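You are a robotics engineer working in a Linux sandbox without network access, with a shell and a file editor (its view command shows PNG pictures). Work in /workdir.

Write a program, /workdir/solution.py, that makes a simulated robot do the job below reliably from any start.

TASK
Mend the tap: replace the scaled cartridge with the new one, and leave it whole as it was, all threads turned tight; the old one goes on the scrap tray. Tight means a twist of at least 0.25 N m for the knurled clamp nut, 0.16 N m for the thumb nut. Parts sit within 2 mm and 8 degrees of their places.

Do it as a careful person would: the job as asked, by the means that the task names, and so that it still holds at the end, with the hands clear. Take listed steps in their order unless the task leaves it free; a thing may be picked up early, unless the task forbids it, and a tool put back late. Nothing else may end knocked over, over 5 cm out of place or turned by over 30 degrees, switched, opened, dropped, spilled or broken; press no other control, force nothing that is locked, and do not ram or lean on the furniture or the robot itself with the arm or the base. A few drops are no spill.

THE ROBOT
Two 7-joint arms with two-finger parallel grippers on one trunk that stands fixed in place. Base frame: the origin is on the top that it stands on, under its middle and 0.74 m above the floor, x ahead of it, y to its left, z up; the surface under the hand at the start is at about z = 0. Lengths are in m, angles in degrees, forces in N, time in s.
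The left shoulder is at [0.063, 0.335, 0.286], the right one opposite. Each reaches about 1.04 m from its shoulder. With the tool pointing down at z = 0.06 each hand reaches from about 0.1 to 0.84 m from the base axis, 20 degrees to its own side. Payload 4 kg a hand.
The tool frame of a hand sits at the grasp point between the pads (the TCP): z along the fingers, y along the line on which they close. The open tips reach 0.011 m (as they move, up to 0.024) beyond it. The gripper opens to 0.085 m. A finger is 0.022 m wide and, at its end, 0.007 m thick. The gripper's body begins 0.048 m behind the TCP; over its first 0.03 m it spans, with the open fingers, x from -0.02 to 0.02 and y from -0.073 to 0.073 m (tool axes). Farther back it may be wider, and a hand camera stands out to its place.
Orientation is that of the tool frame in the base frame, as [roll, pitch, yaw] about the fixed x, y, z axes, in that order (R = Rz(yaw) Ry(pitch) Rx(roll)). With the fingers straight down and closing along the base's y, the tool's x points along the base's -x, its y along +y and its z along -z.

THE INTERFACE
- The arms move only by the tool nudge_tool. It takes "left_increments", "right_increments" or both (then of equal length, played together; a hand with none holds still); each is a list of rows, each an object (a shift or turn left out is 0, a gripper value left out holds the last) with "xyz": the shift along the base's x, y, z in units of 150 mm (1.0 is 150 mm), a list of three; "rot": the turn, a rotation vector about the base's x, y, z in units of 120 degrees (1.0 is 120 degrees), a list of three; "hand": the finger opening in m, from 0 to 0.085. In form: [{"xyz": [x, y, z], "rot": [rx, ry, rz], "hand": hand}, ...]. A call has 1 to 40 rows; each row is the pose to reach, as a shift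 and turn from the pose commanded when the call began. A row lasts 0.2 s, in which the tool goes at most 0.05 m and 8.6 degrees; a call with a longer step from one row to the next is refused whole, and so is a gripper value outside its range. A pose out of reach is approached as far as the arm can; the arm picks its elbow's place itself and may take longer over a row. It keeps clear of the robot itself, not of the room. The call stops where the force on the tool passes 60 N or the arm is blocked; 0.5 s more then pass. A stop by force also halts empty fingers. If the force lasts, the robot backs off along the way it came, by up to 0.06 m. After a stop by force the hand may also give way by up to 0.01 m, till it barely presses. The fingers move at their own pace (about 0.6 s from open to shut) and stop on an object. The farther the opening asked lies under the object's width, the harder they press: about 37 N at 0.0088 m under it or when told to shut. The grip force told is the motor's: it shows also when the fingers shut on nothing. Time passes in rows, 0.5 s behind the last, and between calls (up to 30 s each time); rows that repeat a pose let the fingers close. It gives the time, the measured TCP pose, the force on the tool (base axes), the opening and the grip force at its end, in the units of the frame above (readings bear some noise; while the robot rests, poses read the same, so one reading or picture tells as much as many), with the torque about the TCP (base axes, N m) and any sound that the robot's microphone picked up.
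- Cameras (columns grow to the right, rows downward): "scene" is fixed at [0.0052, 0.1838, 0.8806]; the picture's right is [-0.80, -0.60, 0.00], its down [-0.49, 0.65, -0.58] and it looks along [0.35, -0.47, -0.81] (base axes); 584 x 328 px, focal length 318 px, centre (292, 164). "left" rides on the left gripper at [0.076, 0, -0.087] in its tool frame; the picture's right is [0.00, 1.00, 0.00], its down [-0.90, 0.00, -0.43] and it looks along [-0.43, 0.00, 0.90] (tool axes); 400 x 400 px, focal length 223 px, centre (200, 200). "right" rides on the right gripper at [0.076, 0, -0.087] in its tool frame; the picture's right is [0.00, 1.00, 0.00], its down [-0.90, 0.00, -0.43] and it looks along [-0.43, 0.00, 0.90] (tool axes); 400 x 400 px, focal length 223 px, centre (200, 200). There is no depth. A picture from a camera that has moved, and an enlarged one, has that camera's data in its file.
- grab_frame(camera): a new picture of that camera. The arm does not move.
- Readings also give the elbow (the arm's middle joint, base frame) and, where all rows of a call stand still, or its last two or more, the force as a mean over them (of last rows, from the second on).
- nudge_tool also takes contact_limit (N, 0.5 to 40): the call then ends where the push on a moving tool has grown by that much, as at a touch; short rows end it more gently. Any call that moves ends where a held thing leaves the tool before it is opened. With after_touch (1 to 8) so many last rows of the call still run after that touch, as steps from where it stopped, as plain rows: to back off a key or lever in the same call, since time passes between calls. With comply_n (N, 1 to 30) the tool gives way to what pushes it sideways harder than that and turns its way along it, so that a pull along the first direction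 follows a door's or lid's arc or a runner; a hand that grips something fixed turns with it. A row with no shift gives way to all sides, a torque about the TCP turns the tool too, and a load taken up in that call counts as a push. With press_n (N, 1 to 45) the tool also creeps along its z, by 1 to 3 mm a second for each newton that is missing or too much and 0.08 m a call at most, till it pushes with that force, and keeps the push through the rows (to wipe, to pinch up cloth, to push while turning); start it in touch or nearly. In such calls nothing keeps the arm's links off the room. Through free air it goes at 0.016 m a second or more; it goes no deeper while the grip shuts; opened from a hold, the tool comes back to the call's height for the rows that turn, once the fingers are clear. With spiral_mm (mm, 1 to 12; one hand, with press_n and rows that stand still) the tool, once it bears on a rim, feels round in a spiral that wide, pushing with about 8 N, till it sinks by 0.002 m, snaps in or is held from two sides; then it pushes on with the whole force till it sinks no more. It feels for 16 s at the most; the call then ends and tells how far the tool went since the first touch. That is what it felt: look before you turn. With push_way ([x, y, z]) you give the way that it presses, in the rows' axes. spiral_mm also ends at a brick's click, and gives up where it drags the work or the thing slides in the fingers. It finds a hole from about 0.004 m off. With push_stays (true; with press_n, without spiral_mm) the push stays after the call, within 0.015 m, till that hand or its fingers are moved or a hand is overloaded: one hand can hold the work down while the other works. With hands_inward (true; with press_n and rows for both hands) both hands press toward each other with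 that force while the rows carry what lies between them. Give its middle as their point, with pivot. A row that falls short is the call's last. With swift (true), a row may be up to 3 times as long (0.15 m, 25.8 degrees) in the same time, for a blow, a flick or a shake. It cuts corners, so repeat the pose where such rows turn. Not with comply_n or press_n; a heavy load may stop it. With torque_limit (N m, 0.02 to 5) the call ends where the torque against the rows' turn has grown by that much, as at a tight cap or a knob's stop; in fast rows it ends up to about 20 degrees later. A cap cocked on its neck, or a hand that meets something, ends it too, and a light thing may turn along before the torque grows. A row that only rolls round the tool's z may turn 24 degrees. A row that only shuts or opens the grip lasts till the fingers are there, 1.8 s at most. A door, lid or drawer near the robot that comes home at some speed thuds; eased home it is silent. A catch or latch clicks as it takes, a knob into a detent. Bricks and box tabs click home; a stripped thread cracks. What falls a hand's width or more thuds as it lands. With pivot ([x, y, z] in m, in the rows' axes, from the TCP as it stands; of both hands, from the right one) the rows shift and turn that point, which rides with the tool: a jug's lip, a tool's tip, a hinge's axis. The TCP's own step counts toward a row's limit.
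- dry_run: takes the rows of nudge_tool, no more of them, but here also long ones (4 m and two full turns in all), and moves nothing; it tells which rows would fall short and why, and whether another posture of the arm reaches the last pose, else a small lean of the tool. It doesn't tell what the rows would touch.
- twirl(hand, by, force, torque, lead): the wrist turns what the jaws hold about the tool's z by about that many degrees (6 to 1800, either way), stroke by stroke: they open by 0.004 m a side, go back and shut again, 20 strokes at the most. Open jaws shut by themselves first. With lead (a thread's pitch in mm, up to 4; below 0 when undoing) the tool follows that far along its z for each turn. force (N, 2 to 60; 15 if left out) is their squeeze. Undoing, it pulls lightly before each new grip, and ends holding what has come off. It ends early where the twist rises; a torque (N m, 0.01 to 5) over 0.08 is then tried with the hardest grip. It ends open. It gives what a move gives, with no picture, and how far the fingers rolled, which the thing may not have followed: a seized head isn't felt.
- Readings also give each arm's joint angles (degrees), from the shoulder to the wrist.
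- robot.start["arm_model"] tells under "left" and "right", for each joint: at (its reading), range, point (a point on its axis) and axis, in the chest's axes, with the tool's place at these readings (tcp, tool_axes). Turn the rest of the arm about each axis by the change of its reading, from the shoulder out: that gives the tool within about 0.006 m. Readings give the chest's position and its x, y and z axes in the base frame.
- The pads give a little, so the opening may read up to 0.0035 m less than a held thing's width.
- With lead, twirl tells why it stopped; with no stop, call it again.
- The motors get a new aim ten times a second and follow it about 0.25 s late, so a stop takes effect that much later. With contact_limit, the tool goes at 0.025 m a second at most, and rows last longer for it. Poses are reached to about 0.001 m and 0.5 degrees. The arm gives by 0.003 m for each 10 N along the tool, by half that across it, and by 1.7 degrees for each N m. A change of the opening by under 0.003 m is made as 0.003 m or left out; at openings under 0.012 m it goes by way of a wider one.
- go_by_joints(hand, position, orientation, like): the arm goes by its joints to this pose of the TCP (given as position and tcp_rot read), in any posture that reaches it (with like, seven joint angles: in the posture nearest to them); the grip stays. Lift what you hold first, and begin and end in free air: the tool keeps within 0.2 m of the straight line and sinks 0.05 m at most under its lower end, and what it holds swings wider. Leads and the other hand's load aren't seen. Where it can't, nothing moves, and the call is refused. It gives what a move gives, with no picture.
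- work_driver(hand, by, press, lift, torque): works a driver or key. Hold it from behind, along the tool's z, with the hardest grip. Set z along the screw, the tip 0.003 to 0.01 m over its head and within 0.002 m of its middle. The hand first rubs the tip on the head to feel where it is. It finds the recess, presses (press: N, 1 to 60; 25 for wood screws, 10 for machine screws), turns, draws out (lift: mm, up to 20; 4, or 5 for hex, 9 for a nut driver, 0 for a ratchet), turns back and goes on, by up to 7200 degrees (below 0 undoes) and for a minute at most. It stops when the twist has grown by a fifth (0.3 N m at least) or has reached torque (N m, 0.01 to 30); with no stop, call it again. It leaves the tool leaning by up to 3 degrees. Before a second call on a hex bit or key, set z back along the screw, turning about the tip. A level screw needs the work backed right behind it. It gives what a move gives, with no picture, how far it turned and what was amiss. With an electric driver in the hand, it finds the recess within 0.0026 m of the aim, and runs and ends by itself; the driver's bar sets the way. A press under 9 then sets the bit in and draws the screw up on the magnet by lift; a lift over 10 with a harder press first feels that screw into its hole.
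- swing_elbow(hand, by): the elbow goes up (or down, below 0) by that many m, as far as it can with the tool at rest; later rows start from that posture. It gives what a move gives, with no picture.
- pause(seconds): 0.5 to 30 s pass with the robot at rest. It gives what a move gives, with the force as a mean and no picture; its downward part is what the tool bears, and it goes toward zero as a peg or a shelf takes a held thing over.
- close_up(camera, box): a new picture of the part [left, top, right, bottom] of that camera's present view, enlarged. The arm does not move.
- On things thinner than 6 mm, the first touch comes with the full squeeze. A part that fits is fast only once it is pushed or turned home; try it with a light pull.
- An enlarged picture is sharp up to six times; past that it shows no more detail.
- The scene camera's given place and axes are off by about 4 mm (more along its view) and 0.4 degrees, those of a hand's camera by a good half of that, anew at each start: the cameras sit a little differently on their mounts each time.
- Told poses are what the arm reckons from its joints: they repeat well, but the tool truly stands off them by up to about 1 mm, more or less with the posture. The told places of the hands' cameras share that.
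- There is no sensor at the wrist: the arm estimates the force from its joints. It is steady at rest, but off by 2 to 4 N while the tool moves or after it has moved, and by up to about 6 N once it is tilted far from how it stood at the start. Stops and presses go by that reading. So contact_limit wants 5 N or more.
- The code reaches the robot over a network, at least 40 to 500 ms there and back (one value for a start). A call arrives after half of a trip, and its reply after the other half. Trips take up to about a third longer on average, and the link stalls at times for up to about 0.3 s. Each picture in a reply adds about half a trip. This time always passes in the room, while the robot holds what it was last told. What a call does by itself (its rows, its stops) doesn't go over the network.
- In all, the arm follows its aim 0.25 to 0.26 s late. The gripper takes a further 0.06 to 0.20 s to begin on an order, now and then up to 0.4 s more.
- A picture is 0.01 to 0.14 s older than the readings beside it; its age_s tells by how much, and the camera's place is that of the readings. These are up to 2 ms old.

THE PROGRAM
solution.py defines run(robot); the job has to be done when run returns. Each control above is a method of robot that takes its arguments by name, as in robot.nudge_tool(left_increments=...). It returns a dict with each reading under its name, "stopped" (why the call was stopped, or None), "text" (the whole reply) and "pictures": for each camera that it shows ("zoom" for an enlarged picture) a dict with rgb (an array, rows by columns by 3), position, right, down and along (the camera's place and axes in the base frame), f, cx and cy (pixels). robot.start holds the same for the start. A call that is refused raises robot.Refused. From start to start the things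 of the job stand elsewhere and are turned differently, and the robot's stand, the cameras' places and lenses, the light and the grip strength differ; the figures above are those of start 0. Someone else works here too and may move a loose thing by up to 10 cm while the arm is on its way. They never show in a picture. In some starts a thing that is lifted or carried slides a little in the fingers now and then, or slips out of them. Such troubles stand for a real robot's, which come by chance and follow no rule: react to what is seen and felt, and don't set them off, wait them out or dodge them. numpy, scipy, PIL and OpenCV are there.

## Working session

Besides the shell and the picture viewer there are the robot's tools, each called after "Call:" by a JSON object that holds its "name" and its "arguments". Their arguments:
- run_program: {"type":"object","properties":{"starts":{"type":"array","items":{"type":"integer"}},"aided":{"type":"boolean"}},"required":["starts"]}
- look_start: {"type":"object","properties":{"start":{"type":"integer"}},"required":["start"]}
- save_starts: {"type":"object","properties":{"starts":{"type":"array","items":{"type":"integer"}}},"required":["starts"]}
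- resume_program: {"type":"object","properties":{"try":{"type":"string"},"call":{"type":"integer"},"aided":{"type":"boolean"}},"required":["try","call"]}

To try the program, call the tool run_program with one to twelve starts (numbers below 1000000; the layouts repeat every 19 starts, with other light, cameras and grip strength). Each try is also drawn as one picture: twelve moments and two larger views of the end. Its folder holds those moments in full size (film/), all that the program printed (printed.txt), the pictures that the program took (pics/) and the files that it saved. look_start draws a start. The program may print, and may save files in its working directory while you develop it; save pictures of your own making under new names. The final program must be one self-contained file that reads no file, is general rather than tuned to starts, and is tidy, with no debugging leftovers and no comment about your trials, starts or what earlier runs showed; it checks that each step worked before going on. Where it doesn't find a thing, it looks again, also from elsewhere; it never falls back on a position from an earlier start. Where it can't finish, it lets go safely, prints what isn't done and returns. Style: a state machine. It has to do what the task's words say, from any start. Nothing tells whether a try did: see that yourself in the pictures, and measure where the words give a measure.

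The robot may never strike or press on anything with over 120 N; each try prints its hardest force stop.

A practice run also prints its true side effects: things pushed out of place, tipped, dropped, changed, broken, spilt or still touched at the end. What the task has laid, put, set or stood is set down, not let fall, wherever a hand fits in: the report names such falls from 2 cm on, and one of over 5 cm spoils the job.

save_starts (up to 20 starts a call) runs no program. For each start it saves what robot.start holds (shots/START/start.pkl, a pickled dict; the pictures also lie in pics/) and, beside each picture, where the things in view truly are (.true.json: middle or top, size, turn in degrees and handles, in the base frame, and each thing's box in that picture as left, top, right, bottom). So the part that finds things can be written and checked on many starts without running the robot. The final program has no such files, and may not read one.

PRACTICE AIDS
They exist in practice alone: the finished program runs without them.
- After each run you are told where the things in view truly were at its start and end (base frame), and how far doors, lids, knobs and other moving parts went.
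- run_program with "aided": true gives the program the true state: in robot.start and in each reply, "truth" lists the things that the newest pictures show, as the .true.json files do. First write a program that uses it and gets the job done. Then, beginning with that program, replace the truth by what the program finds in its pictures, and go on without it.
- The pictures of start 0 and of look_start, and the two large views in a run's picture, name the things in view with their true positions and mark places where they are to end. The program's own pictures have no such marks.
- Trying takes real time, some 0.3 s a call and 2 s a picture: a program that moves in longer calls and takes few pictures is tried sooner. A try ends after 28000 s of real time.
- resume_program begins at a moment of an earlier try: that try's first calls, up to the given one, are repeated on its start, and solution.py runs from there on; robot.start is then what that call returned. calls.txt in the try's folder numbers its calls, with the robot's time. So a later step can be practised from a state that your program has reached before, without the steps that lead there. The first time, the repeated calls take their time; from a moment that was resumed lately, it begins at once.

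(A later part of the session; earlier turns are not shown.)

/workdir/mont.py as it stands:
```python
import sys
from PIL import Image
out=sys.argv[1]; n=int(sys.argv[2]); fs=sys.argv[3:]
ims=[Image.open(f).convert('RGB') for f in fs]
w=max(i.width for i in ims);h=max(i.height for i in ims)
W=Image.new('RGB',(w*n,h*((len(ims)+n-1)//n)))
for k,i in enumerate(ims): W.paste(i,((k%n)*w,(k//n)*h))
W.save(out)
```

```bash
cd /workdir && ls && ls src dev && cat src/00_head.py src/10_models.py
```

```text
dev
mont.py
pics
runs
shots
solution.py
src
start0
tools_list.py
v
dev:
c1.py
corr0.npy
e1.py
e10.py
e11.py
e12.py
e13.py
e2.py
e3.py
e4.py
e5.py
e6.py
e7.py
e8.py
e9.py
geo.py
load.py
m1.py
xlib.py

src:
00_head.py
10_models.py
20_view.py
22_fit.py
25_dots.py
"""Replace the cartridge of a mixer tap with a two-armed robot.

The arm farther from the tap does the work; the nearer one holds the tap's board
down while push fits are pulled. Parts are located by fitting their outlines to
pictures of the hand camera, which is first calibrated on the lever's two dots.
Lengths are in m, angles in degrees, poses are 4 x 4 matrices in the base frame.
"""
from dataclasses import dataclass, field
from itertools import product

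import cv2
import numpy as np
from scipy import ndimage
from scipy.optimize import least_squares
from scipy.spatial.transform import Rotation

MM = 0.001
UP = np.array([0.0, 0.0, 1.0])


class Trouble(Exception):
    """A step did not work, but may be tried again."""


class Slipped(Trouble):
    """The held part has left the fingers."""


class GiveUp(Exception):
    """The job cannot be finished."""


# ---------------------------------------------------------------- geometry

def wrap(angle):
    return (angle + 180.0) % 360.0 - 180.0


def heading(angle):
    return np.array([np.cos(np.radians(angle)), np.sin(np.radians(angle)), 0.0])


def bearing(vector):
    return float(np.degrees(np.arctan2(vector[1], vector[0])))


def norm(vectors):
    return np.linalg.norm(vectors, axis=-1)


def unit(vectors):
    return vectors / np.maximum(norm(vectors), 1e-12)[..., None]


def pose(position=(0, 0, 0), turn=(0, 0, 0)):
    """The pose with this position and this rotation vector."""
    matrix = np.eye(4)
    matrix[:3, :3] = Rotation.from_rotvec(np.array(turn, float), degrees=True).as_matrix()
    matrix[:3, 3] = position
    return matrix


def inverse(frame):
    return np.linalg.inv(frame)


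def apply(frame, points):
    return np.asarray(points) @ frame[:3, :3].T + frame[:3, 3]


def shifted(frame, offset):
    moved = frame.copy()
    moved[:3, 3] += offset
    return moved


def at_height(frame, z):
    return shifted(frame, UP * (z - frame[2, 3]))


def turn_of(frame):
    return Rotation.from_matrix(frame[:3, :3]).as_rotvec(degrees=True)


def lean_of(frame):
    """Angle between the frame's z and the vertical."""
    return float(np.degrees(np.arccos(np.clip(frame[2, 2], -1, 1))))


def yaw_of(frame):
    """The turn about the vertical that is left when the lean is taken out."""
    return bearing([frame[0, 0] + frame[1, 1], frame[1, 0] - frame[0, 1]])


def upright(frame):
    return pose(frame[:3, 3], UP * yaw_of(frame))


FLIP = pose(turn=(180, 0, 0))


def tool_pose(position, azimuth, tilt=0.0):
    """Fingers down, the camera toward azimuth; a tilt swings the tips toward the camera's side."""
    return pose(position, UP * azimuth) @ FLIP @ pose(turn=(0, tilt, 0))


# ---------------------------------------------------------------- the things

# Hue, its tolerance and the least saturation of the colours that are looked for.
HUES = {"red": (0, 12, 0.4), "blue": (212, 22, 0.3), "brass": (45, 12, 0.45), "wood": (31, 13, 0.25)}


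def no_points():
    return np.zeros((0, 3))


@dataclass
class Shape:
    """What a camera can see of a thing: sharp edges, turned walls and colours."""

    points: np.ndarray = field(default_factory=no_points)
    tangents: np.ndarray = field(default_factory=no_points)
    walls: np.ndarray = field(default_factory=no_points)  # radius, height, slope of the normal
    solids: list = field(default_factory=list)  # tests of whether points lie inside
    paints: list = field(default_factory=list)  # colour name, points

    def __add__(self, other):
        return Shape(np.vstack([self.points, other.points]), np.vstack([self.tangents, other.tangents]),
                     np.vstack([self.walls, other.walls]), self.solids + other.solids, self.paints + other.paints)

    def moved(self, frame):
        """The shape in another pose; turned walls can only be raised."""
        back = inverse(frame)
        return Shape(apply(frame, self.points), self.tangents @ frame[:3, :3].T, self.walls + (0, frame[2, 3], 0),
                     [lambda points, test=test: test(apply(back, points)) for test in self.solids],
                     [(name, apply(frame, points)) for name, points in self.paints])

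    def contains(self, points):
        return np.any([test(points) for test in self.solids], axis=0)

    def without(self, other):
        keep = ~other.contains(self.points)
        return Shape(self.points[keep], self.tangents[keep], self.walls,
                     [lambda points: self.contains(points) & ~other.contains(points)], self.paints)

    def unhidden(self, points, eye):
        steps = np.r_[0.6:30:1.2, 30:170:4] * MM
        return ~self.contains(points[:, None] + steps[:, None] * unit(eye - points)[:, None]).any(1)

    def outline(self, eye):
        """Points and tangents of the edges and silhouettes that show from a place."""
        radius, height, slope = self.walls.T
        cosine = (radius + slope * (height - eye[2])) / max(norm(eye[:2]), 1e-6)
        grazed = np.abs(cosine) < 1
        points, tangents = [self.points], [self.tangents]
        for side in (-1, 1):
            angle = np.arctan2(eye[1], eye[0]) + side * np.arccos(cosine[grazed])
            outward = np.column_stack([np.cos(angle), np.sin(angle), 0 * angle])
            points.append(outward * radius[grazed, None] + UP * height[grazed, None])
            tangents.append(unit(np.cross(outward + UP * slope[grazed, None], points[-1] - eye)))
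        points, tangents = np.vstack(points), np.vstack(tangents)
        seen = self.unhidden(points, eye)
        return points[seen], tangents[seen]


# The makers of shapes take millimetres.

def ring(radius, height):
    angle = np.linspace(0, 2 * np.pi, int(5 * radius) + 6, endpoint=False)
    outward = np.column_stack([np.cos(angle), np.sin(angle), 0 * angle])
    return Shape((outward * radius + UP * height) * MM, np.cross(UP, outward))


def rings(*sizes):
    return sum((ring(*size) for size in sizes), Shape())


def lines(*corners, pitch=1.2):
    shape = Shape()
    for start, end in zip(np.array(corners[:-1], float), np.array(corners[1:], float)):
        count = max(int(norm(end - start) / pitch), 2)
        points = start + (end - start) * (np.arange(count)[:, None] + 0.5) / count
        shape += Shape(points * MM, np.tile(unit(end - start), (count, 1)))
    return shape


def oblong(x0, x1, half_width, z, pitch=1.2):
    return lines(*[(x, side * half_width, z) for x, side in ((x0, -1), (x1, -1), (x1, 1), (x0, 1), (x0, -1))], pitch=pitch)


def block(x0, x1, half_width, z0, z1):
    low, high = np.array([x0, -half_width, z0]) + 0.15, np.array([x1, half_width, z1]) - 0.15
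    return Shape(solids=[lambda points: np.all((points > low * MM) & (points < high * MM), axis=-1)])


def turned(*profile, bore=((-1, 0),)):
    """A solid of revolution from its (radius, height) corners, bottom to top."""
    (radii, heights), (bore_radii, bore_heights) = np.array(profile, float).T, np.array(bore, float).T

    def inside(points):
        radius, height = norm(points[..., :2]) / MM, points[..., 2] / MM
        return ((height > heights[0] + 0.15) & (height < heights[-1] - 0.15)
                & (radius < np.interp(height, heights, radii) - 0.2)
                & (radius > np.interp(height, bore_heights, bore_radii) + 0.2))

    side = lines(*[(radius, 0, height) for radius, height in profile])
    slope = -side.tangents[:, 0] / side.tangents[:, 2]
    return Shape(walls=np.column_stack([side.points[:, 0], side.points[:, 2], slope]), solids=[inside])


def painted(colour, shape):
    return Shape(paints=[(colour, shape.points[::3])])


DOT_RADIUS, DOT_SPACING = 2.5 * MM, 8.1 * MM
DOTS = np.array([[0.0274, -DOT_SPACING / 2, 0.0142], [0.0274, DOT_SPACING / 2, 0.0142]])  # red, blue
BOARD = (-77, 107, 68)  # back, front, half width
BOARD_TOP = 0.030

# Each part's origin is the middle of its underside; x points along the key, the handle or the spout.
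THUMB_NUT_SHAPE = (turned((12, 0), (12, 12.2), (10.3, 13.9)) + rings((12, 0), (12, 12.2), (10.3, 13.9), (3.2, 0))
                   + painted("black", rings((7, 14), (12.1, 7), (8, -0.1))))
HANDLE = (block(17, 93, 9, -8, 0) + lines((19, -9, -2), (93, -9, -2)) + lines((19, 9, -2), (93, 9, -2))
          + lines((93, -7, -1), (93, 7, -1))).moved(pose((0, 0, 0.0114), (0, -6, 0)))
LEVER_SHAPE = (turned((18, 0), (18, 12.4), (16.5, 13.9)).without(block(-4.8, 4.8, 4.8, -1, 15)) + HANDLE
               + rings((18, 0), (18, 12.4), (16.5, 13.9)) + oblong(-4.5, 4.5, 4.5, 13.9, 0.6)
               + sum(((ring(2.5, 0.1) + painted(colour, ring(1, 0.1))).moved(pose(place, (0, -6, 0)))
                      for colour, place in zip(("red", "blue"), DOTS)), Shape()))
DOME_SHAPE = (turned((23.8, 0), (23.8, 28), (23, 31), (21, 33.7), (17, 35.4), (9.8, 36), bore=((21.5, 33), (9.5, 33.1)))
              + rings((23.8, 0), (21.5, 0), (9.5, 36), (9.5, 33.1)))
CLAMP_NUT_SHAPE = (turned((20, 0), (20, 24), (19, 25), bore=((16.5, 22), (9.3, 22.1)))
                   + rings((20, 0), (16.5, 0), (19, 25), (9.3, 25), (9.3, 22.1))
                   + painted("brass", rings((14, 25.1), (20.1, 16), (18.3, -0.1))))
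CARTRIDGE_SHAPE = (turned((12.5, 0), (12.5, 34)) + turned((8.7, 34), (8.7, 42)) + turned((2.4, 55), (2.4, 64))
                   + rings((12.5, 0), (12.5, 34), (8.7, 34), (8.7, 42), (1.8, 64))
                   + block(-4, 4, 4, 42, 55) + oblong(-4, 4, 4, 55, 0.7) + oblong(-4, 4, 4, 42, 0.7)
                   + sum((lines((x, y, 42), (x, y, 55)) for x, y in product((-4, 4), repeat=2)), Shape())
                   + block(12, 16, 2.5, 2, 20) + oblong(12.3, 16, 2.5, 20, 0.6)
                   + lines((16, -2.5, 6), (16, -2.5, 20), pitch=0.7) + lines((16, 2.5, 6), (16, 2.5, 20), pitch=0.7))
NEW_CARTRIDGE_SHAPE = (CARTRIDGE_SHAPE + rings((12.5, 4), (12.5, 7)) + painted("blue", rings((12.6, 14), (10.7, 34.1)))
                       + painted("red", lines((16.1, 0, 6), (16.1, 0, 19), (13, 0, 20.2), pitch=0.4)))
BODY_SHAPE = ((turned((23.8, 80), (23.8, 102), bore=((13, 0),))
               + turned((16.3, 102), (16.3, 116), bore=((13, 114), (14.5, 116)))
               + rings((23.8, 102), (16.3, 102), (16.3, 116), (14.5, 116), (13, 114))).without(block(10, 18, 3.7, 95, 120))
              + lines((16, -3.5, 102), (16, -3.5, 116), (13, -3.5, 116))
              + lines((16, 3.5, 102), (16, 3.5, 116), (13, 3.5, 116)))
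```

```bash
cd /workdir && cat src/20_view.py src/22_fit.py src/25_dots.py
```

```text
# ---------------------------------------------------------------- pictures

def camera_pose(picture):
    frame = np.eye(4)
    axes = np.column_stack([picture["right"], picture["down"], picture["along"]])
    frame[:3, :3] = Rotation.from_matrix(axes).as_matrix()
    frame[:3, 3] = picture["position"]
    return frame


def tip_reach(opening):
    """How far the finger tips stand beyond the TCP."""
    return np.sqrt(0.0575 ** 2 - (opening / 2 - 0.0055) ** 2) - 0.033


def ramp(values, zero, one):
    return np.clip((values - zero) / (one - zero), 0, 1)


def sample(image, pixels, outside=0.0):
    """Bilinear values of an image at an array of (column, row) places."""
    flat = pixels.reshape(-1, 2).astype(np.float32)
    padded = np.resize(flat, (len(flat) // 1024 + 1, 1024, 2))
    values = cv2.remap(image, padded, None, cv2.INTER_LINEAR, borderValue=(outside,) * 4)
    return values.reshape(-1, *image.shape[2:])[:len(flat)].reshape(pixels.shape[:-1] + image.shape[2:])


class View:
    """A picture with its camera's pose, and the gripper that hides some of it."""

    def __init__(self, picture, correction, tool, opening):
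        self.rgb = np.asarray(picture["rgb"], np.float32)
        self.told = camera_pose(picture)
        self.camera = self.told @ correction
        self.eye = self.camera[:3, 3]
        self.focal = picture["f"]
        self.centre = np.array([picture["cx"], picture["cy"]]) - 0.5
        self.tool, self.opening = tool, opening
        self.cache = {}

    def project(self, points):
        local = (np.asarray(points) - self.eye) @ self.camera[:3, :3]
        return self.centre + self.focal * local[..., :2] / np.maximum(local[..., 2:], 1e-3)

    def on_plane(self, pixel, z):
        ray = self.camera[:3, :3] @ np.append((np.asarray(pixel) - self.centre) / self.focal, 1.0)
        return self.eye + ray * (z - self.eye[2]) / ray[2]

    def scale(self, point):
        """Pixels per metre at a point."""
        return self.focal / max((point - self.eye) @ self.camera[:3, 2], 0.02)

    def shows(self, points):
        """Which points lie in the picture and are not hidden by the gripper."""
        pixels = self.project(points)
        seen = np.all((pixels > 2) & (pixels < np.array(self.rgb.shape[1::-1]) - 3), axis=-1)
        to_tool = inverse(self.tool)
        eye = apply(to_tool, self.eye)
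        rays = apply(to_tool, points) - eye
        rays[np.abs(rays) < 1e-9] = 1e-9
        half, tip = self.opening / 2, tip_reach(self.opening)
        boxes = [((-0.022, -0.075, -0.08), (0.022, 0.075, -0.044))]
        for side in (-1, 1):
            boxes.append(((-0.012, side * (half - 0.0005), tip - 0.04), (0.012, side * (half + 0.016), tip + 0.001)))
            boxes.append(((-0.02, side * (half + 0.003), -0.05), (0.02, side * (half + 0.04), tip - 0.026)))
        for corner, opposite in boxes:
            first, second = (corner - eye) / rays, (opposite - eye) / rays
            enter, leave = np.minimum(first, second).max(-1), np.maximum(first, second).min(-1)
            seen &= ~((enter < leave) & (enter < 1) & (leave > 0))
        return seen

    def gradients(self):
        """Colour gradients along columns and rows, with the dark tones stretched."""
        if "gradients" not in self.cache:
            tones = cv2.GaussianBlur(np.sqrt(self.rgb + 8) * 16, (0, 0), 1.0)
            self.cache["gradients"] = [cv2.Sobel(tones, cv2.CV_32F, *order, scale=1 / 8) for order in ((1, 0), (0, 1))]
        return self.cache["gradients"]

    def edge_field(self, blur):
        """Thin edges as vectors of twice their normal's angle, spread over so many pixels."""
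        if "edges" not in self.cache:
            gx, gy = self.gradients()
            xx, yy, xy = (gx * gx).mean(2), (gy * gy).mean(2), (gx * gy).mean(2)
            double = np.arctan2(2 * xy, xx - yy)
            strength = np.sqrt(np.hypot(2 * xy, xx - yy))
            grid = np.dstack(np.meshgrid(np.arange(strength.shape[1]), np.arange(strength.shape[0])))
            normal = np.dstack([np.cos(double / 2), np.sin(double / 2)])
            ridge = np.all([strength >= sample(strength, grid + s * normal) for s in (-1, 1)], axis=0)
            beside = np.minimum(*[sample(strength, grid + s * normal) for s in (-3, 3)])
            grain = max(np.percentile(strength, 30), 0.35)
            weight = ridge * ramp(strength - beside, 1.5 * grain, 6 * grain)
            self.cache["edges"] = np.dstack([weight * np.cos(double), weight * np.sin(double)]).astype(np.float32)
        blur = round(blur, 1)
        if blur not in self.cache:
            spread = cv2.GaussianBlur(self.cache["edges"], (0, 0), blur) * blur * np.sqrt(2 * np.pi)
            self.cache[blur] = (spread / np.maximum(norm(spread), 1)[..., None]).astype(np.float32)
        return self.cache[blur]

    def colour(self, name):
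        """How much each pixel looks like a named colour, from 0 to 1."""
        if name not in self.cache:
            hue, saturation, value = cv2.split(cv2.cvtColor(cv2.GaussianBlur(self.rgb, (0, 0), 0.8), cv2.COLOR_RGB2HSV))
            if name == "black":
                likeness = ramp(value / np.percentile(value, 80), 0.7, 0.45) * ramp(saturation * value, 40, 22)
            else:
                middle, width, least = HUES[name]
                likeness = (ramp(np.abs(wrap(hue - middle)), width + 8, width)
                            * ramp(saturation, 0.6 * least, least) * ramp(saturation * value, 10, 22))
            self.cache[name] = likeness.astype(np.float32)
        return self.cache[name]


# ---------------------------------------------------------------- fitting shapes to pictures

def seen_outline(view, shape, frame):
    """The points of a shape's outline that a view shows, with their normals in the picture."""
    points, tangents = shape.outline(apply(inverse(frame), view.eye))
    points, tangents = apply(frame, points), tangents @ frame[:3, :3].T
    along = view.project(points + tangents * MM) - view.project(points)
    seen = view.shows(points) & (norm(along) > 0.2 * MM * view.scale(frame[:3, 3]))
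    return points[seen], unit(along[seen, ::-1] * (1, -1))


def match(view, shape, frame, offsets=np.zeros((1, 3)), slack=0.2 * MM, most=600):
    """How well a view shows the shape at each of these offsets from a pose, from 0 to 1."""
    points, normals = seen_outline(view, shape, frame)
    if len(points) < 40:
        return np.zeros(len(offsets))
    every = len(points) // most + 1
    points, (nx, ny) = points[::every], normals[::every].T
    edges = sample(view.edge_field(max(slack * view.scale(points.mean(0)), 0.9)), view.project(points + offsets[:, None]))
    score = (edges[..., 0] * (nx * nx - ny * ny) + edges[..., 1] * 2 * nx * ny).mean(1)
    colours = []
    for name, patch in shape.paints:
        patch = apply(frame, patch[shape.unhidden(patch, apply(inverse(frame), view.eye))])
        patch = patch[view.shows(patch)]
        if len(patch) > 2:
            colours.append(sample(view.colour(name), view.project(patch + offsets[:, None])).mean(1))
    return score * (0.5 + 0.5 * ramp(np.mean(colours, axis=0), 0.05, 0.5)) if colours else score


def grid(reach, pitch, first=(1, 0, 0), second=(0, 1, 0)):
    """Offsets on a square grid along two directions."""
    steps = np.arange(-round(reach / pitch), round(reach / pitch) + 1) * pitch
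    return (steps[:, None, None] * np.array(first) + steps[:, None] * np.array(second)).reshape(-1, 3)


def scan(views, shape, frames, offsets, slack, count):
    """The best few (score, pose) among these poses shifted by these offsets."""
    found = []
    for frame in frames:
        scores = np.mean([match(view, shape, frame, offsets, slack, most=200) for view in views], axis=0)
        for _ in range(count):
            best = scores.argmax()
            found.append((scores[best], shifted(frame, offsets[best])))
            scores[norm(offsets - offsets[best]) < 3 * slack] = -1
    return sorted(found, key=lambda item: -item[0])[:count]


def refine(views, shape, frame, freedoms):
    """Pull a shape onto the edges near it; gives (score, pose).

    Each freedom is a shift in mm and a turn in degrees about the shape's origin, in base axes.
    """
    freedoms = np.array(freedoms, float)
    for reach in np.array([1.0, 0.7, 0.5, 0.35, 0.25, 0.25]) * MM:
        rows, gaps, weights = [], [], []
        for view in views:
            points, normals = seen_outline(view, shape, frame)
            if len(points) < 40:
                continue
            scale = view.scale(points.mean(0))
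            width = max(reach * scale, 1.0)
            steps = np.arange(-2 * width - 1, 2 * width + 1, 0.25)
            pixels = view.project(points)
            places = pixels[:, None] + steps[:, None] * normals[:, None]
            gx, gy = (sample(gradient, places) for gradient in view.gradients())
            nx, ny = normals.T[..., None, None]
            slope = ndimage.gaussian_filter1d(norm(gx * nx + gy * ny) - norm(gy * nx - gx * ny), 2, axis=1)
            peaks = (slope[:, 1:-1] >= slope[:, :-2]) & (slope[:, 1:-1] > slope[:, 2:])
            merit = peaks * np.log1p(np.maximum(slope[:, 1:-1], 0) / 4) * np.exp(-0.5 * (steps[1:-1] / width) ** 2)
            moves = freedoms[:, None, :3] * MM + np.cross(np.radians(freedoms[:, None, 3:]), points - frame[:3, 3])
            rows.append(((view.project(points + moves) - pixels) * normals).sum(-1).T / width)
            gaps.append(steps[1:-1][merit.argmax(1)] / width)
            weights.append(np.minimum(merit.max(1), 1.5))
        if not rows:
            return 0.0, frame
        rows, gaps, weights = np.vstack(rows), np.concatenate(gaps), np.concatenate(weights)
        step = np.zeros(len(freedoms))
        for _ in range(5):
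            weighted = rows.T * weights / (1 + 4 * (gaps - rows @ step) ** 2)
            step = np.linalg.solve(weighted @ rows + 0.05 * np.eye(len(step)), weighted @ gaps)
        change = step @ freedoms
        frame = pose(frame[:3, 3] + change[:3] * MM, change[3:]) @ shifted(frame, -frame[:3, 3])
    return float(np.mean([match(view, shape, frame)[0] for view in views])), frame


FREE = np.eye(6)
SLIDE, SLIDE_AND_TURN = FREE[:2], FREE[[0, 1, 5]]


def fit(views, shape, frames, offsets, freedoms, slack=0.8 * MM):
    """The best (score, pose) of a shape near these poses."""
    starts = scan(views, shape, frames, offsets, slack, 4)
    return max((refine(views, shape, frame, freedoms) for _, frame in starts), key=lambda item: item[0])


def round_spots(view, colour, radius):
    """Middles of the round patches of a colour whose radius is about so many pixels."""
    likeness = view.colour(colour)
    contours, _ = cv2.findContours((likeness > 0.5).astype(np.uint8), cv2.RETR_LIST, cv2.CHAIN_APPROX_NONE)
    gx, gy = view.gradients()
    spots = []
    for contour in contours:
        area = cv2.contourArea(contour)
        if len(contour) < 8 or not 0.35 < area / (np.pi * radius ** 2) < 1.7:
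            continue
        middle, (short, long), _ = cv2.fitEllipse(contour)
        if short < 0.55 * long or abs(area / (np.pi * short * long / 4) - 1) > 0.1:
            continue
        rim = contour[:, 0].astype(float)
        outward = unit(rim - middle)
        steps = np.linspace(-3, 3, 25)
        places = rim[:, None] + steps[:, None] * outward[:, None]
        slope = norm(sample(gx, places) * outward[:, None, :1] + sample(gy, places) * outward[:, None, 1:])
        rim += outward * steps[slope.argmax(1), None]
        spots.append(np.array(cv2.fitEllipse(rim.astype(np.float32))[0]))
    return spots


def lever_dots(view, near):
    """Pixels of the lever's red and blue dot, which lie about as far off as the point near."""
    scale = view.scale(near)
    pairs = [np.array(pair) for pair in product(*(round_spots(view, c, DOT_RADIUS * scale) for c in ("red", "blue")))
             if 0.6 < norm(pair[0] - pair[1]) / (DOT_SPACING * scale) < 1.3]
    return min(pairs, key=lambda pair: norm(pair.mean(0) - view.project(near)), default=None)
```

```bash
cd /workdir && cat dev/xlib.py dev/load.py dev/c1.py dev/m1.py dev/e13.py
```

```text
import numpy as np, pickle
from PIL import Image
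from scipy.spatial.transform import Rotation as Rot
np.set_printoptions(precision=4,suppress=True,linewidth=200)
def down(az,tilt=0.0):
    """tool down, tool x at azimuth az; tilt about tool y (positive: tool z leans toward tool x)"""
    return (Rot.from_euler('z',az,degrees=True)*Rot.from_euler('x',180,degrees=True)*Rot.from_euler('y',tilt,degrees=True)).as_matrix()
CAM=np.array([0.076,0,-0.087]); LOOK=np.array([-0.43,0,0.903])
class Arm:
    def __init__(s,robot,hand):
        s.robot=robot;s.h=hand;s.take(robot.start);s.sync()
    def take(s,r):
        h=s.h;s.r=r
        if h+'_position' not in r: 
            r=s.robot.pause(seconds=0.5); s.r=r
        s.p=np.array(r[h+'_position']);s.R=Rot.from_euler('xyz',r[h+'_tcp_rot'],degrees=True).as_matrix()
        s.f=np.array(r[h+'_contact_force']);s.m=np.array(r[h+'_moment']);s.w=r[h+'_opening'];s.g=r[h+'_gripper_force'];s.q=np.array(r[h+'_joint angles'])
        return r
    def sync(s): s.cp=s.p.copy();s.cR=s.R.copy()
    def show(s,tag):
        print(tag,'t',s.r['t'],'p',s.p,'err',(s.p-s.cp)*1000,'rot',s.r[s.h+'_tcp_rot'],'f',s.f,'m',s.m,'w',s.w,'g',s.g,'q7',s.q[6],'stop',str(s.r['stopped'])[:110])
        ex=[l for l in s.r['text'].split('\n') if not l.startswith(('left','right','chest','t:','stopped'))]
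        if ex: print('    ',ex)
    def rows(s,rows,**kw):
        return s.take(s.robot.nudge_tool(**{s.h+'_increments':rows},**kw))
    def az(s): return np.degrees(np.arctan2(s.cR[1,1],s.cR[0,1]))+90
    def move(s,p=None,R=None,w=None,step=0.04,turn=None,hold=0,**kw):
        p=s.cp if p is None else np.array(p,float)
        if turn is None:
            R=s.cR if R is None else R
            rv=Rot.from_matrix(R@s.cR.T).as_rotvec(degrees=True)
        else:
            rv=np.array([0,0,turn],float);R=Rot.from_rotvec(rv,degrees=True).as_matrix()@s.cR
        d=p-s.cp
        n=int(max(1,np.ceil(np.linalg.norm(d)/step),np.ceil(np.linalg.norm(rv)/8.3)))
        rows=[]
        for k in list(range(1,n+1))+[n]*hold:
            row={'xyz':(d*k/n/0.15).tolist(),'rot':(rv*k/n/120).tolist()}
            if w is not None: row['hand']=w
            rows.append(row)
        r=s.rows(rows,**kw)
        s.cp=p.copy();s.cR=R.copy()
        if r['stopped'] or 'press_n' in kw or 'comply_n' in kw: s.sync()
        return r
    def grip(s,w): return s.rows([{'hand':w}])
    def view(s,target,R,dist):
        s.move(np.array(target)-R@(CAM+LOOK*dist),R)
    def snap(s,name,target=None,size=0.06,cam=None):
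        cam=cam or s.h
        if target is None:
            r=s.robot.grab_frame(camera=cam);pic=r['pictures'][cam]
        else:
            if cam=='scene':
                c=s.robot.start['pictures']['scene'] if 'scene' in s.robot.start.get('pictures',{}) else s.robot.grab_frame(camera=cam)['pictures'][cam]
                d=np.array(target)-c['position'];z=d@c['along'];u=c['cx']+c['f']*d@c['right']/z;v=c['cy']+c['f']*d@c['down']/z;f=c['f']
            else:
                d=s.R.T@(np.array(target)-s.p)-CAM;z=d@LOOK;f=223.4
                u=200+f*d[1]/z;v=200+f*(d@np.array([-0.903,0,-0.43]))/z
            h=max(size/2*f/z,20)
            r=s.robot.close_up(camera=cam,box=[int(round(x)) for x in (u-h,v-h,u+h,v+h)]);pic=r['pictures']['zoom']
        Image.fromarray(pic['rgb']).save(name+'.png')
        pickle.dump(dict(pic,p=s.p,R=s.R,w=s.w,truth=r.get('truth')),open(name+'.pkl','wb'))
        return r
def tr(r,*names):
    for t in (r.get('truth') or []):
        if any(n in t['name'] for n in names): print('   T',{k:v for k,v in t.items() if k!='box'})
def settle(a,p,R,w=None):
    a.sync();a.move(p,R,w=w);a.sync();a.move(p,R)
import glob,pickle,sys,json
from PIL import Image
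exec(compile(''.join(open(f).read() for f in sorted(glob.glob('/workdir/src/*.py'))),'src','exec'))
np.set_printoptions(precision=4,suppress=True,linewidth=200)
def LV(f,corr=np.eye(4)):
    d=pickle.load(open(glob.glob('/workdir/runs/'+f.replace('/','*/')+'.pkl')[0],'rb'))
    T=np.eye(4);T[:3,:3]=d['R'];T[:3,3]=d['p']
    v=View(d,corr,T,d['w']);v.truth={t['name']:t for t in d.get('truth') or []};return v
def montage(ims,n,out='/workdir/v/a.png'):
    h=max(i.shape[0] for i in ims);w=max(i.shape[1] for i in ims)
    W=np.zeros((h*((len(ims)+n-1)//n),w*n,3),np.uint8)
    for k,i in enumerate(ims):
        if i.ndim==2: i=np.dstack([i]*3)
        W[(k//n)*h:(k//n)*h+i.shape[0],(k%n)*w:(k%n)*w+i.shape[1]]=np.clip(i,0,255)
    Image.fromarray(W).save(out)
def overlay(v,shape,T,z=1.5,text=''):
    im=cv2.resize(v.rgb,None,fx=z,fy=z,interpolation=cv2.INTER_CUBIC).clip(0,255).astype(np.uint8)
    P,N=seen_outline(v,shape,T)
    for u in (v.project(P)+0.5)*z-0.5: cv2.circle(im,(int(round(u[0]*8)),int(round(u[1]*8))),7,(255,0,255),-1,cv2.LINE_AA,3)
    cv2.putText(im,text,(4,16),0,0.5,(0,0,0),3);cv2.putText(im,text,(4,16),0,0.5,(255,255,0),1)
    return im
def desc(T): return '%s yaw %.1f lean %.1f'%((T[:3,3]/MM).round(2),yaw_of(T),lean_of(T))
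exec(open('/workdir/dev/load.py').read())
DOT_RADIUS=0.0025;DOT_SPACING=0.008
D=np.array([0.282,-0.14,0.151])
V=[LV('014/cal%d'%k) for k in range(7)]+[LV('003/top%d'%a) for a in (-90,0,90)]
O=[lever_dots(v,D) for v in V]
print([o is not None for o in O])
print(inverse(V[0].tool)@V[0].told)
def res(x,ff):
    C=pose(x[:3]*MM,x[3:6]);r=[]
    for v,o in zip(V,O):
        if o is None: continue
        l=apply(inverse(v.told@C),x[6:12].reshape(2,3)*MM)
        r+=list(((v.centre+v.focal*(1+ff*x[12])*l[:,:2]/l[:,2:]-o)/v.scale(D)/MM).ravel())
    return np.r_[np.array(r)/0.1,x[:3]/2.5,x[3:6]/0.25,x[12]/0.02]
for ff in (1,0):
    s=least_squares(res,np.r_[np.zeros(6),D/MM,D/MM,0],args=(ff,));print(s.x);print(np.sqrt(np.diag(np.linalg.inv(s.jac.T@s.jac))));print(np.std(s.fun[:-7]*0.1))
print((s.fun[:-7]*0.1).reshape(-1,4).round(2).tolist())
np.save('/workdir/dev/corr0.npy',pose(s.x[:3]*MM,s.x[3:6]))
montage([LV('014/sl').rgb,V[0].rgb,V[2].rgb],3)
exec(open('/workdir/dev/load.py').read())
C=np.load('/workdir/dev/corr0.npy')
def acc(items,rmax,h0,h1,name):
    rs=np.arange(1.5,rmax,0.1);hs=np.arange(h0,h1,0.2);A=np.zeros((len(hs),len(rs)))
    ang=np.linspace(0,2*np.pi,90,endpoint=False);o=np.column_stack([np.cos(ang),np.sin(ang),0*ang]);t=np.cross(UP,o)
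    for v,T in items:
        P=apply(T,(rs[None,:,None,None]*o+hs[:,None,None,None]*UP)*MM)
        u=v.project(P);d=unit(v.project(P+t@T[:3,:3].T*1e-4)-u);nx,ny=d[...,1],-d[...,0]
        e=sample(v.edge_field(1.0),u);A+=(e[...,0]*(nx*nx-ny*ny)+e[...,1]*2*nx*ny).mean(-1)/len(items)
    pk=(A==ndimage.maximum_filter(A,7))&(A>0.14)
    print(name,sorted([(round(float(A[i,j]),2),round(float(rs[j]),1),round(float(hs[i]),1)) for i,j in zip(*np.nonzero(pk))],reverse=True)[:10])
ims=[]
def go(f,shape,p,yaw=180,tilt=0,fr=SLIDE_AND_TURN):
    v=LV(f,C);s,T=fit([v],shape,[pose(p,UP*yaw)@pose(turn=(0,tilt,0))],grid(0.004,0.001),fr);print(f,round(s,2),desc(T));ims.append(overlay(v,shape,T));return v,T
a=go('005/park_nut',THUMB_NUT_SHAPE,(.4,.02,0));acc([a],14,-2,17,'thumb')
a=go('006/park_dome',DOME_SHAPE,(.4,-.05,0));acc([a],26,-2,39,'dome')
a=go('007/park_clamp',CLAMP_NUT_SHAPE,(.36,.198,0));acc([a],22,-2,28,'clamp')
a=go('010/new',NEW_CARTRIDGE_SHAPE,(.2675,.008,0.004),182);acc([a],14,-2,68,'new')
a=go('010/seat',BODY_SHAPE,(.308,-.139,0));b=LV('010/seat2',C);acc([a,(b,a[1])],26,90,120,'seat')
a=go('014/cal0',LEVER_SHAPE+THUMB_NUT_SHAPE.moved(pose(UP*0.0139)),(.308,-.14,0.138))
acc([(LV('014/cal%d'%k,C),at_height(a[1],0)) for k in range(7)],26,100,170,'top')
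montage(ims,3)
def run(robot):
    a=Arm(robot,'left');b=Arm(robot,'right')
    b.move([0.3,-0.6,0.35],down(-70))
    tap=np.array([0.3084,-0.1393,0.0])
    a.move(tap+[0,0,0.25],down(-180),w=0.085)
    def views(name,P,size,L):
        P=np.array(P)
        for k,(az,tl,d) in enumerate(L):
            a.move([a.cp[0],a.cp[1],0.26]);
            if abs(az-views.az)>170: a.move(R=down((az+views.az)/2))
            views.az=az
            p=P-down(az,tl)@(CAM+LOOK*d);a.move([p[0],p[1],0.26],down(az,tl));a.view(P,down(az,tl),d);a.snap('%s%d'%(name,k),P,size)
    views.az=-180
    views('seat',tap+[0,0,0.108],0.065,[(-180,0,.17),(-90,0,.17),(0,0,.17),(80,-35,.25)])
    views('dome',[0.4,-0.05,0.02],0.075,[(90,0,.18),(0,10,.18),(-90,0,.18),(-90,-25,.25),(-170,25,.25)])
    views('thumb',[0.4,0.02,0.008],0.05,[(-180,0,.19),(-90,0,.19),(0,0,.19),(90,-35,.28)])
    views('lever',[0.385,0.129,0.01],0.14,[(100,-35,.32),(0,0,.22),(-90,0,.2),(-180,0,.2)])
    views('hub',[0.41,0.129,0.01],0.07,[(-180,0,.18),(0,10,.18)])
    views('clamp',[0.36,0.198,0.013],0.065,[(90,-35,.25),(0,0,.18),(-90,0,.18),(-180,0,.18)])
    views('new',[0.268,0.008,0.036],0.08,[(-180,-20,.22),(-90,0,.2),(0,0,.2),(90,-35,.28)])
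```

```bash
cd /workdir && ls runs && d=$(ls -d runs/015*) && python mont.py v/a.png 4 $d/seat{0,1,2,3}.png $d/dome{0,1,3,4}.png $d/thumb{0,1,2,3}.png
```

```text
002_start9
003_start0
004_start0
005_start0
006_start0
007_start0
008_start0
009_start0
010_start0
011_start0
012_start0
013_start1
013_start10
013_start11
013_start12
013_start2
013_start3
013_start4
013_start5
013_start6
013_start7
013_start8
013_start9
014_start0
015_start0
```

View /workdir/v/a.png

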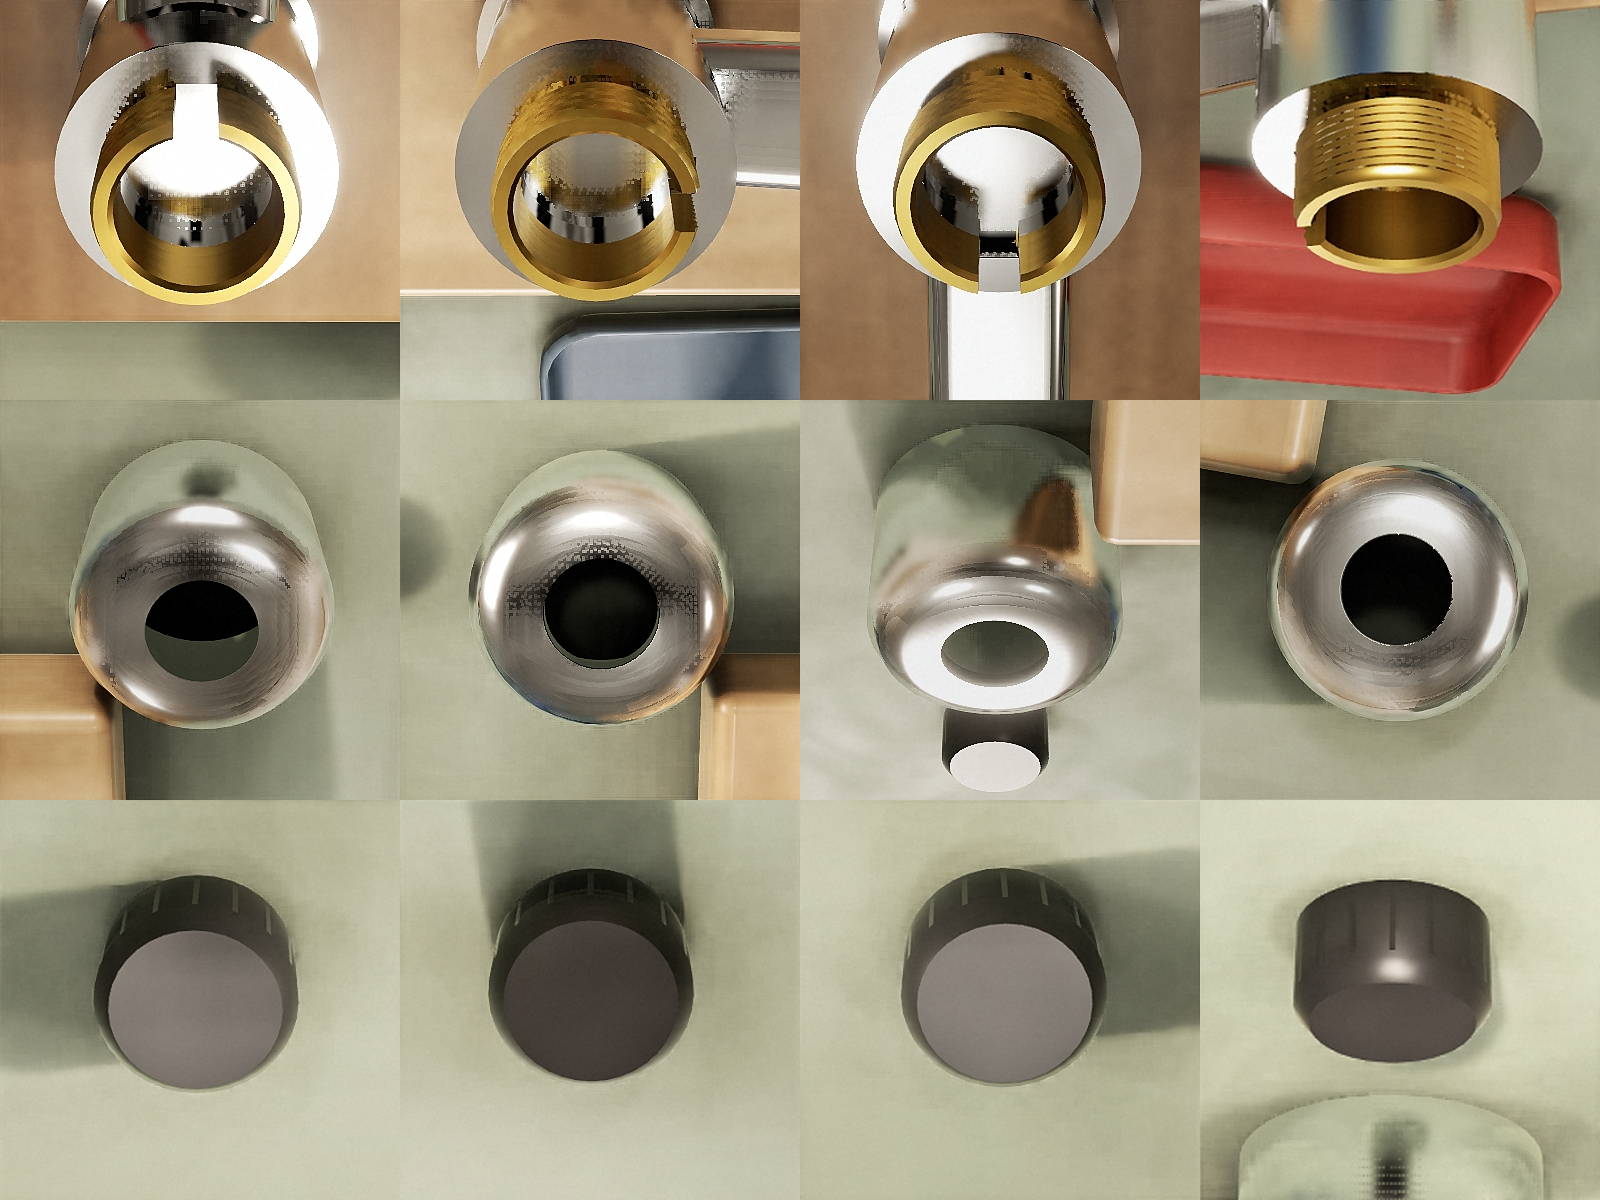

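```bash
cd /workdir && d=$(ls -d runs/015*) && python mont.py v/a.png 4 $d/lever{0,1,2}.png $d/hub{0,1}.png $d/clamp{0,1,2}.png $d/new{0,1,2,3}.png
```

```text
(no output)
```

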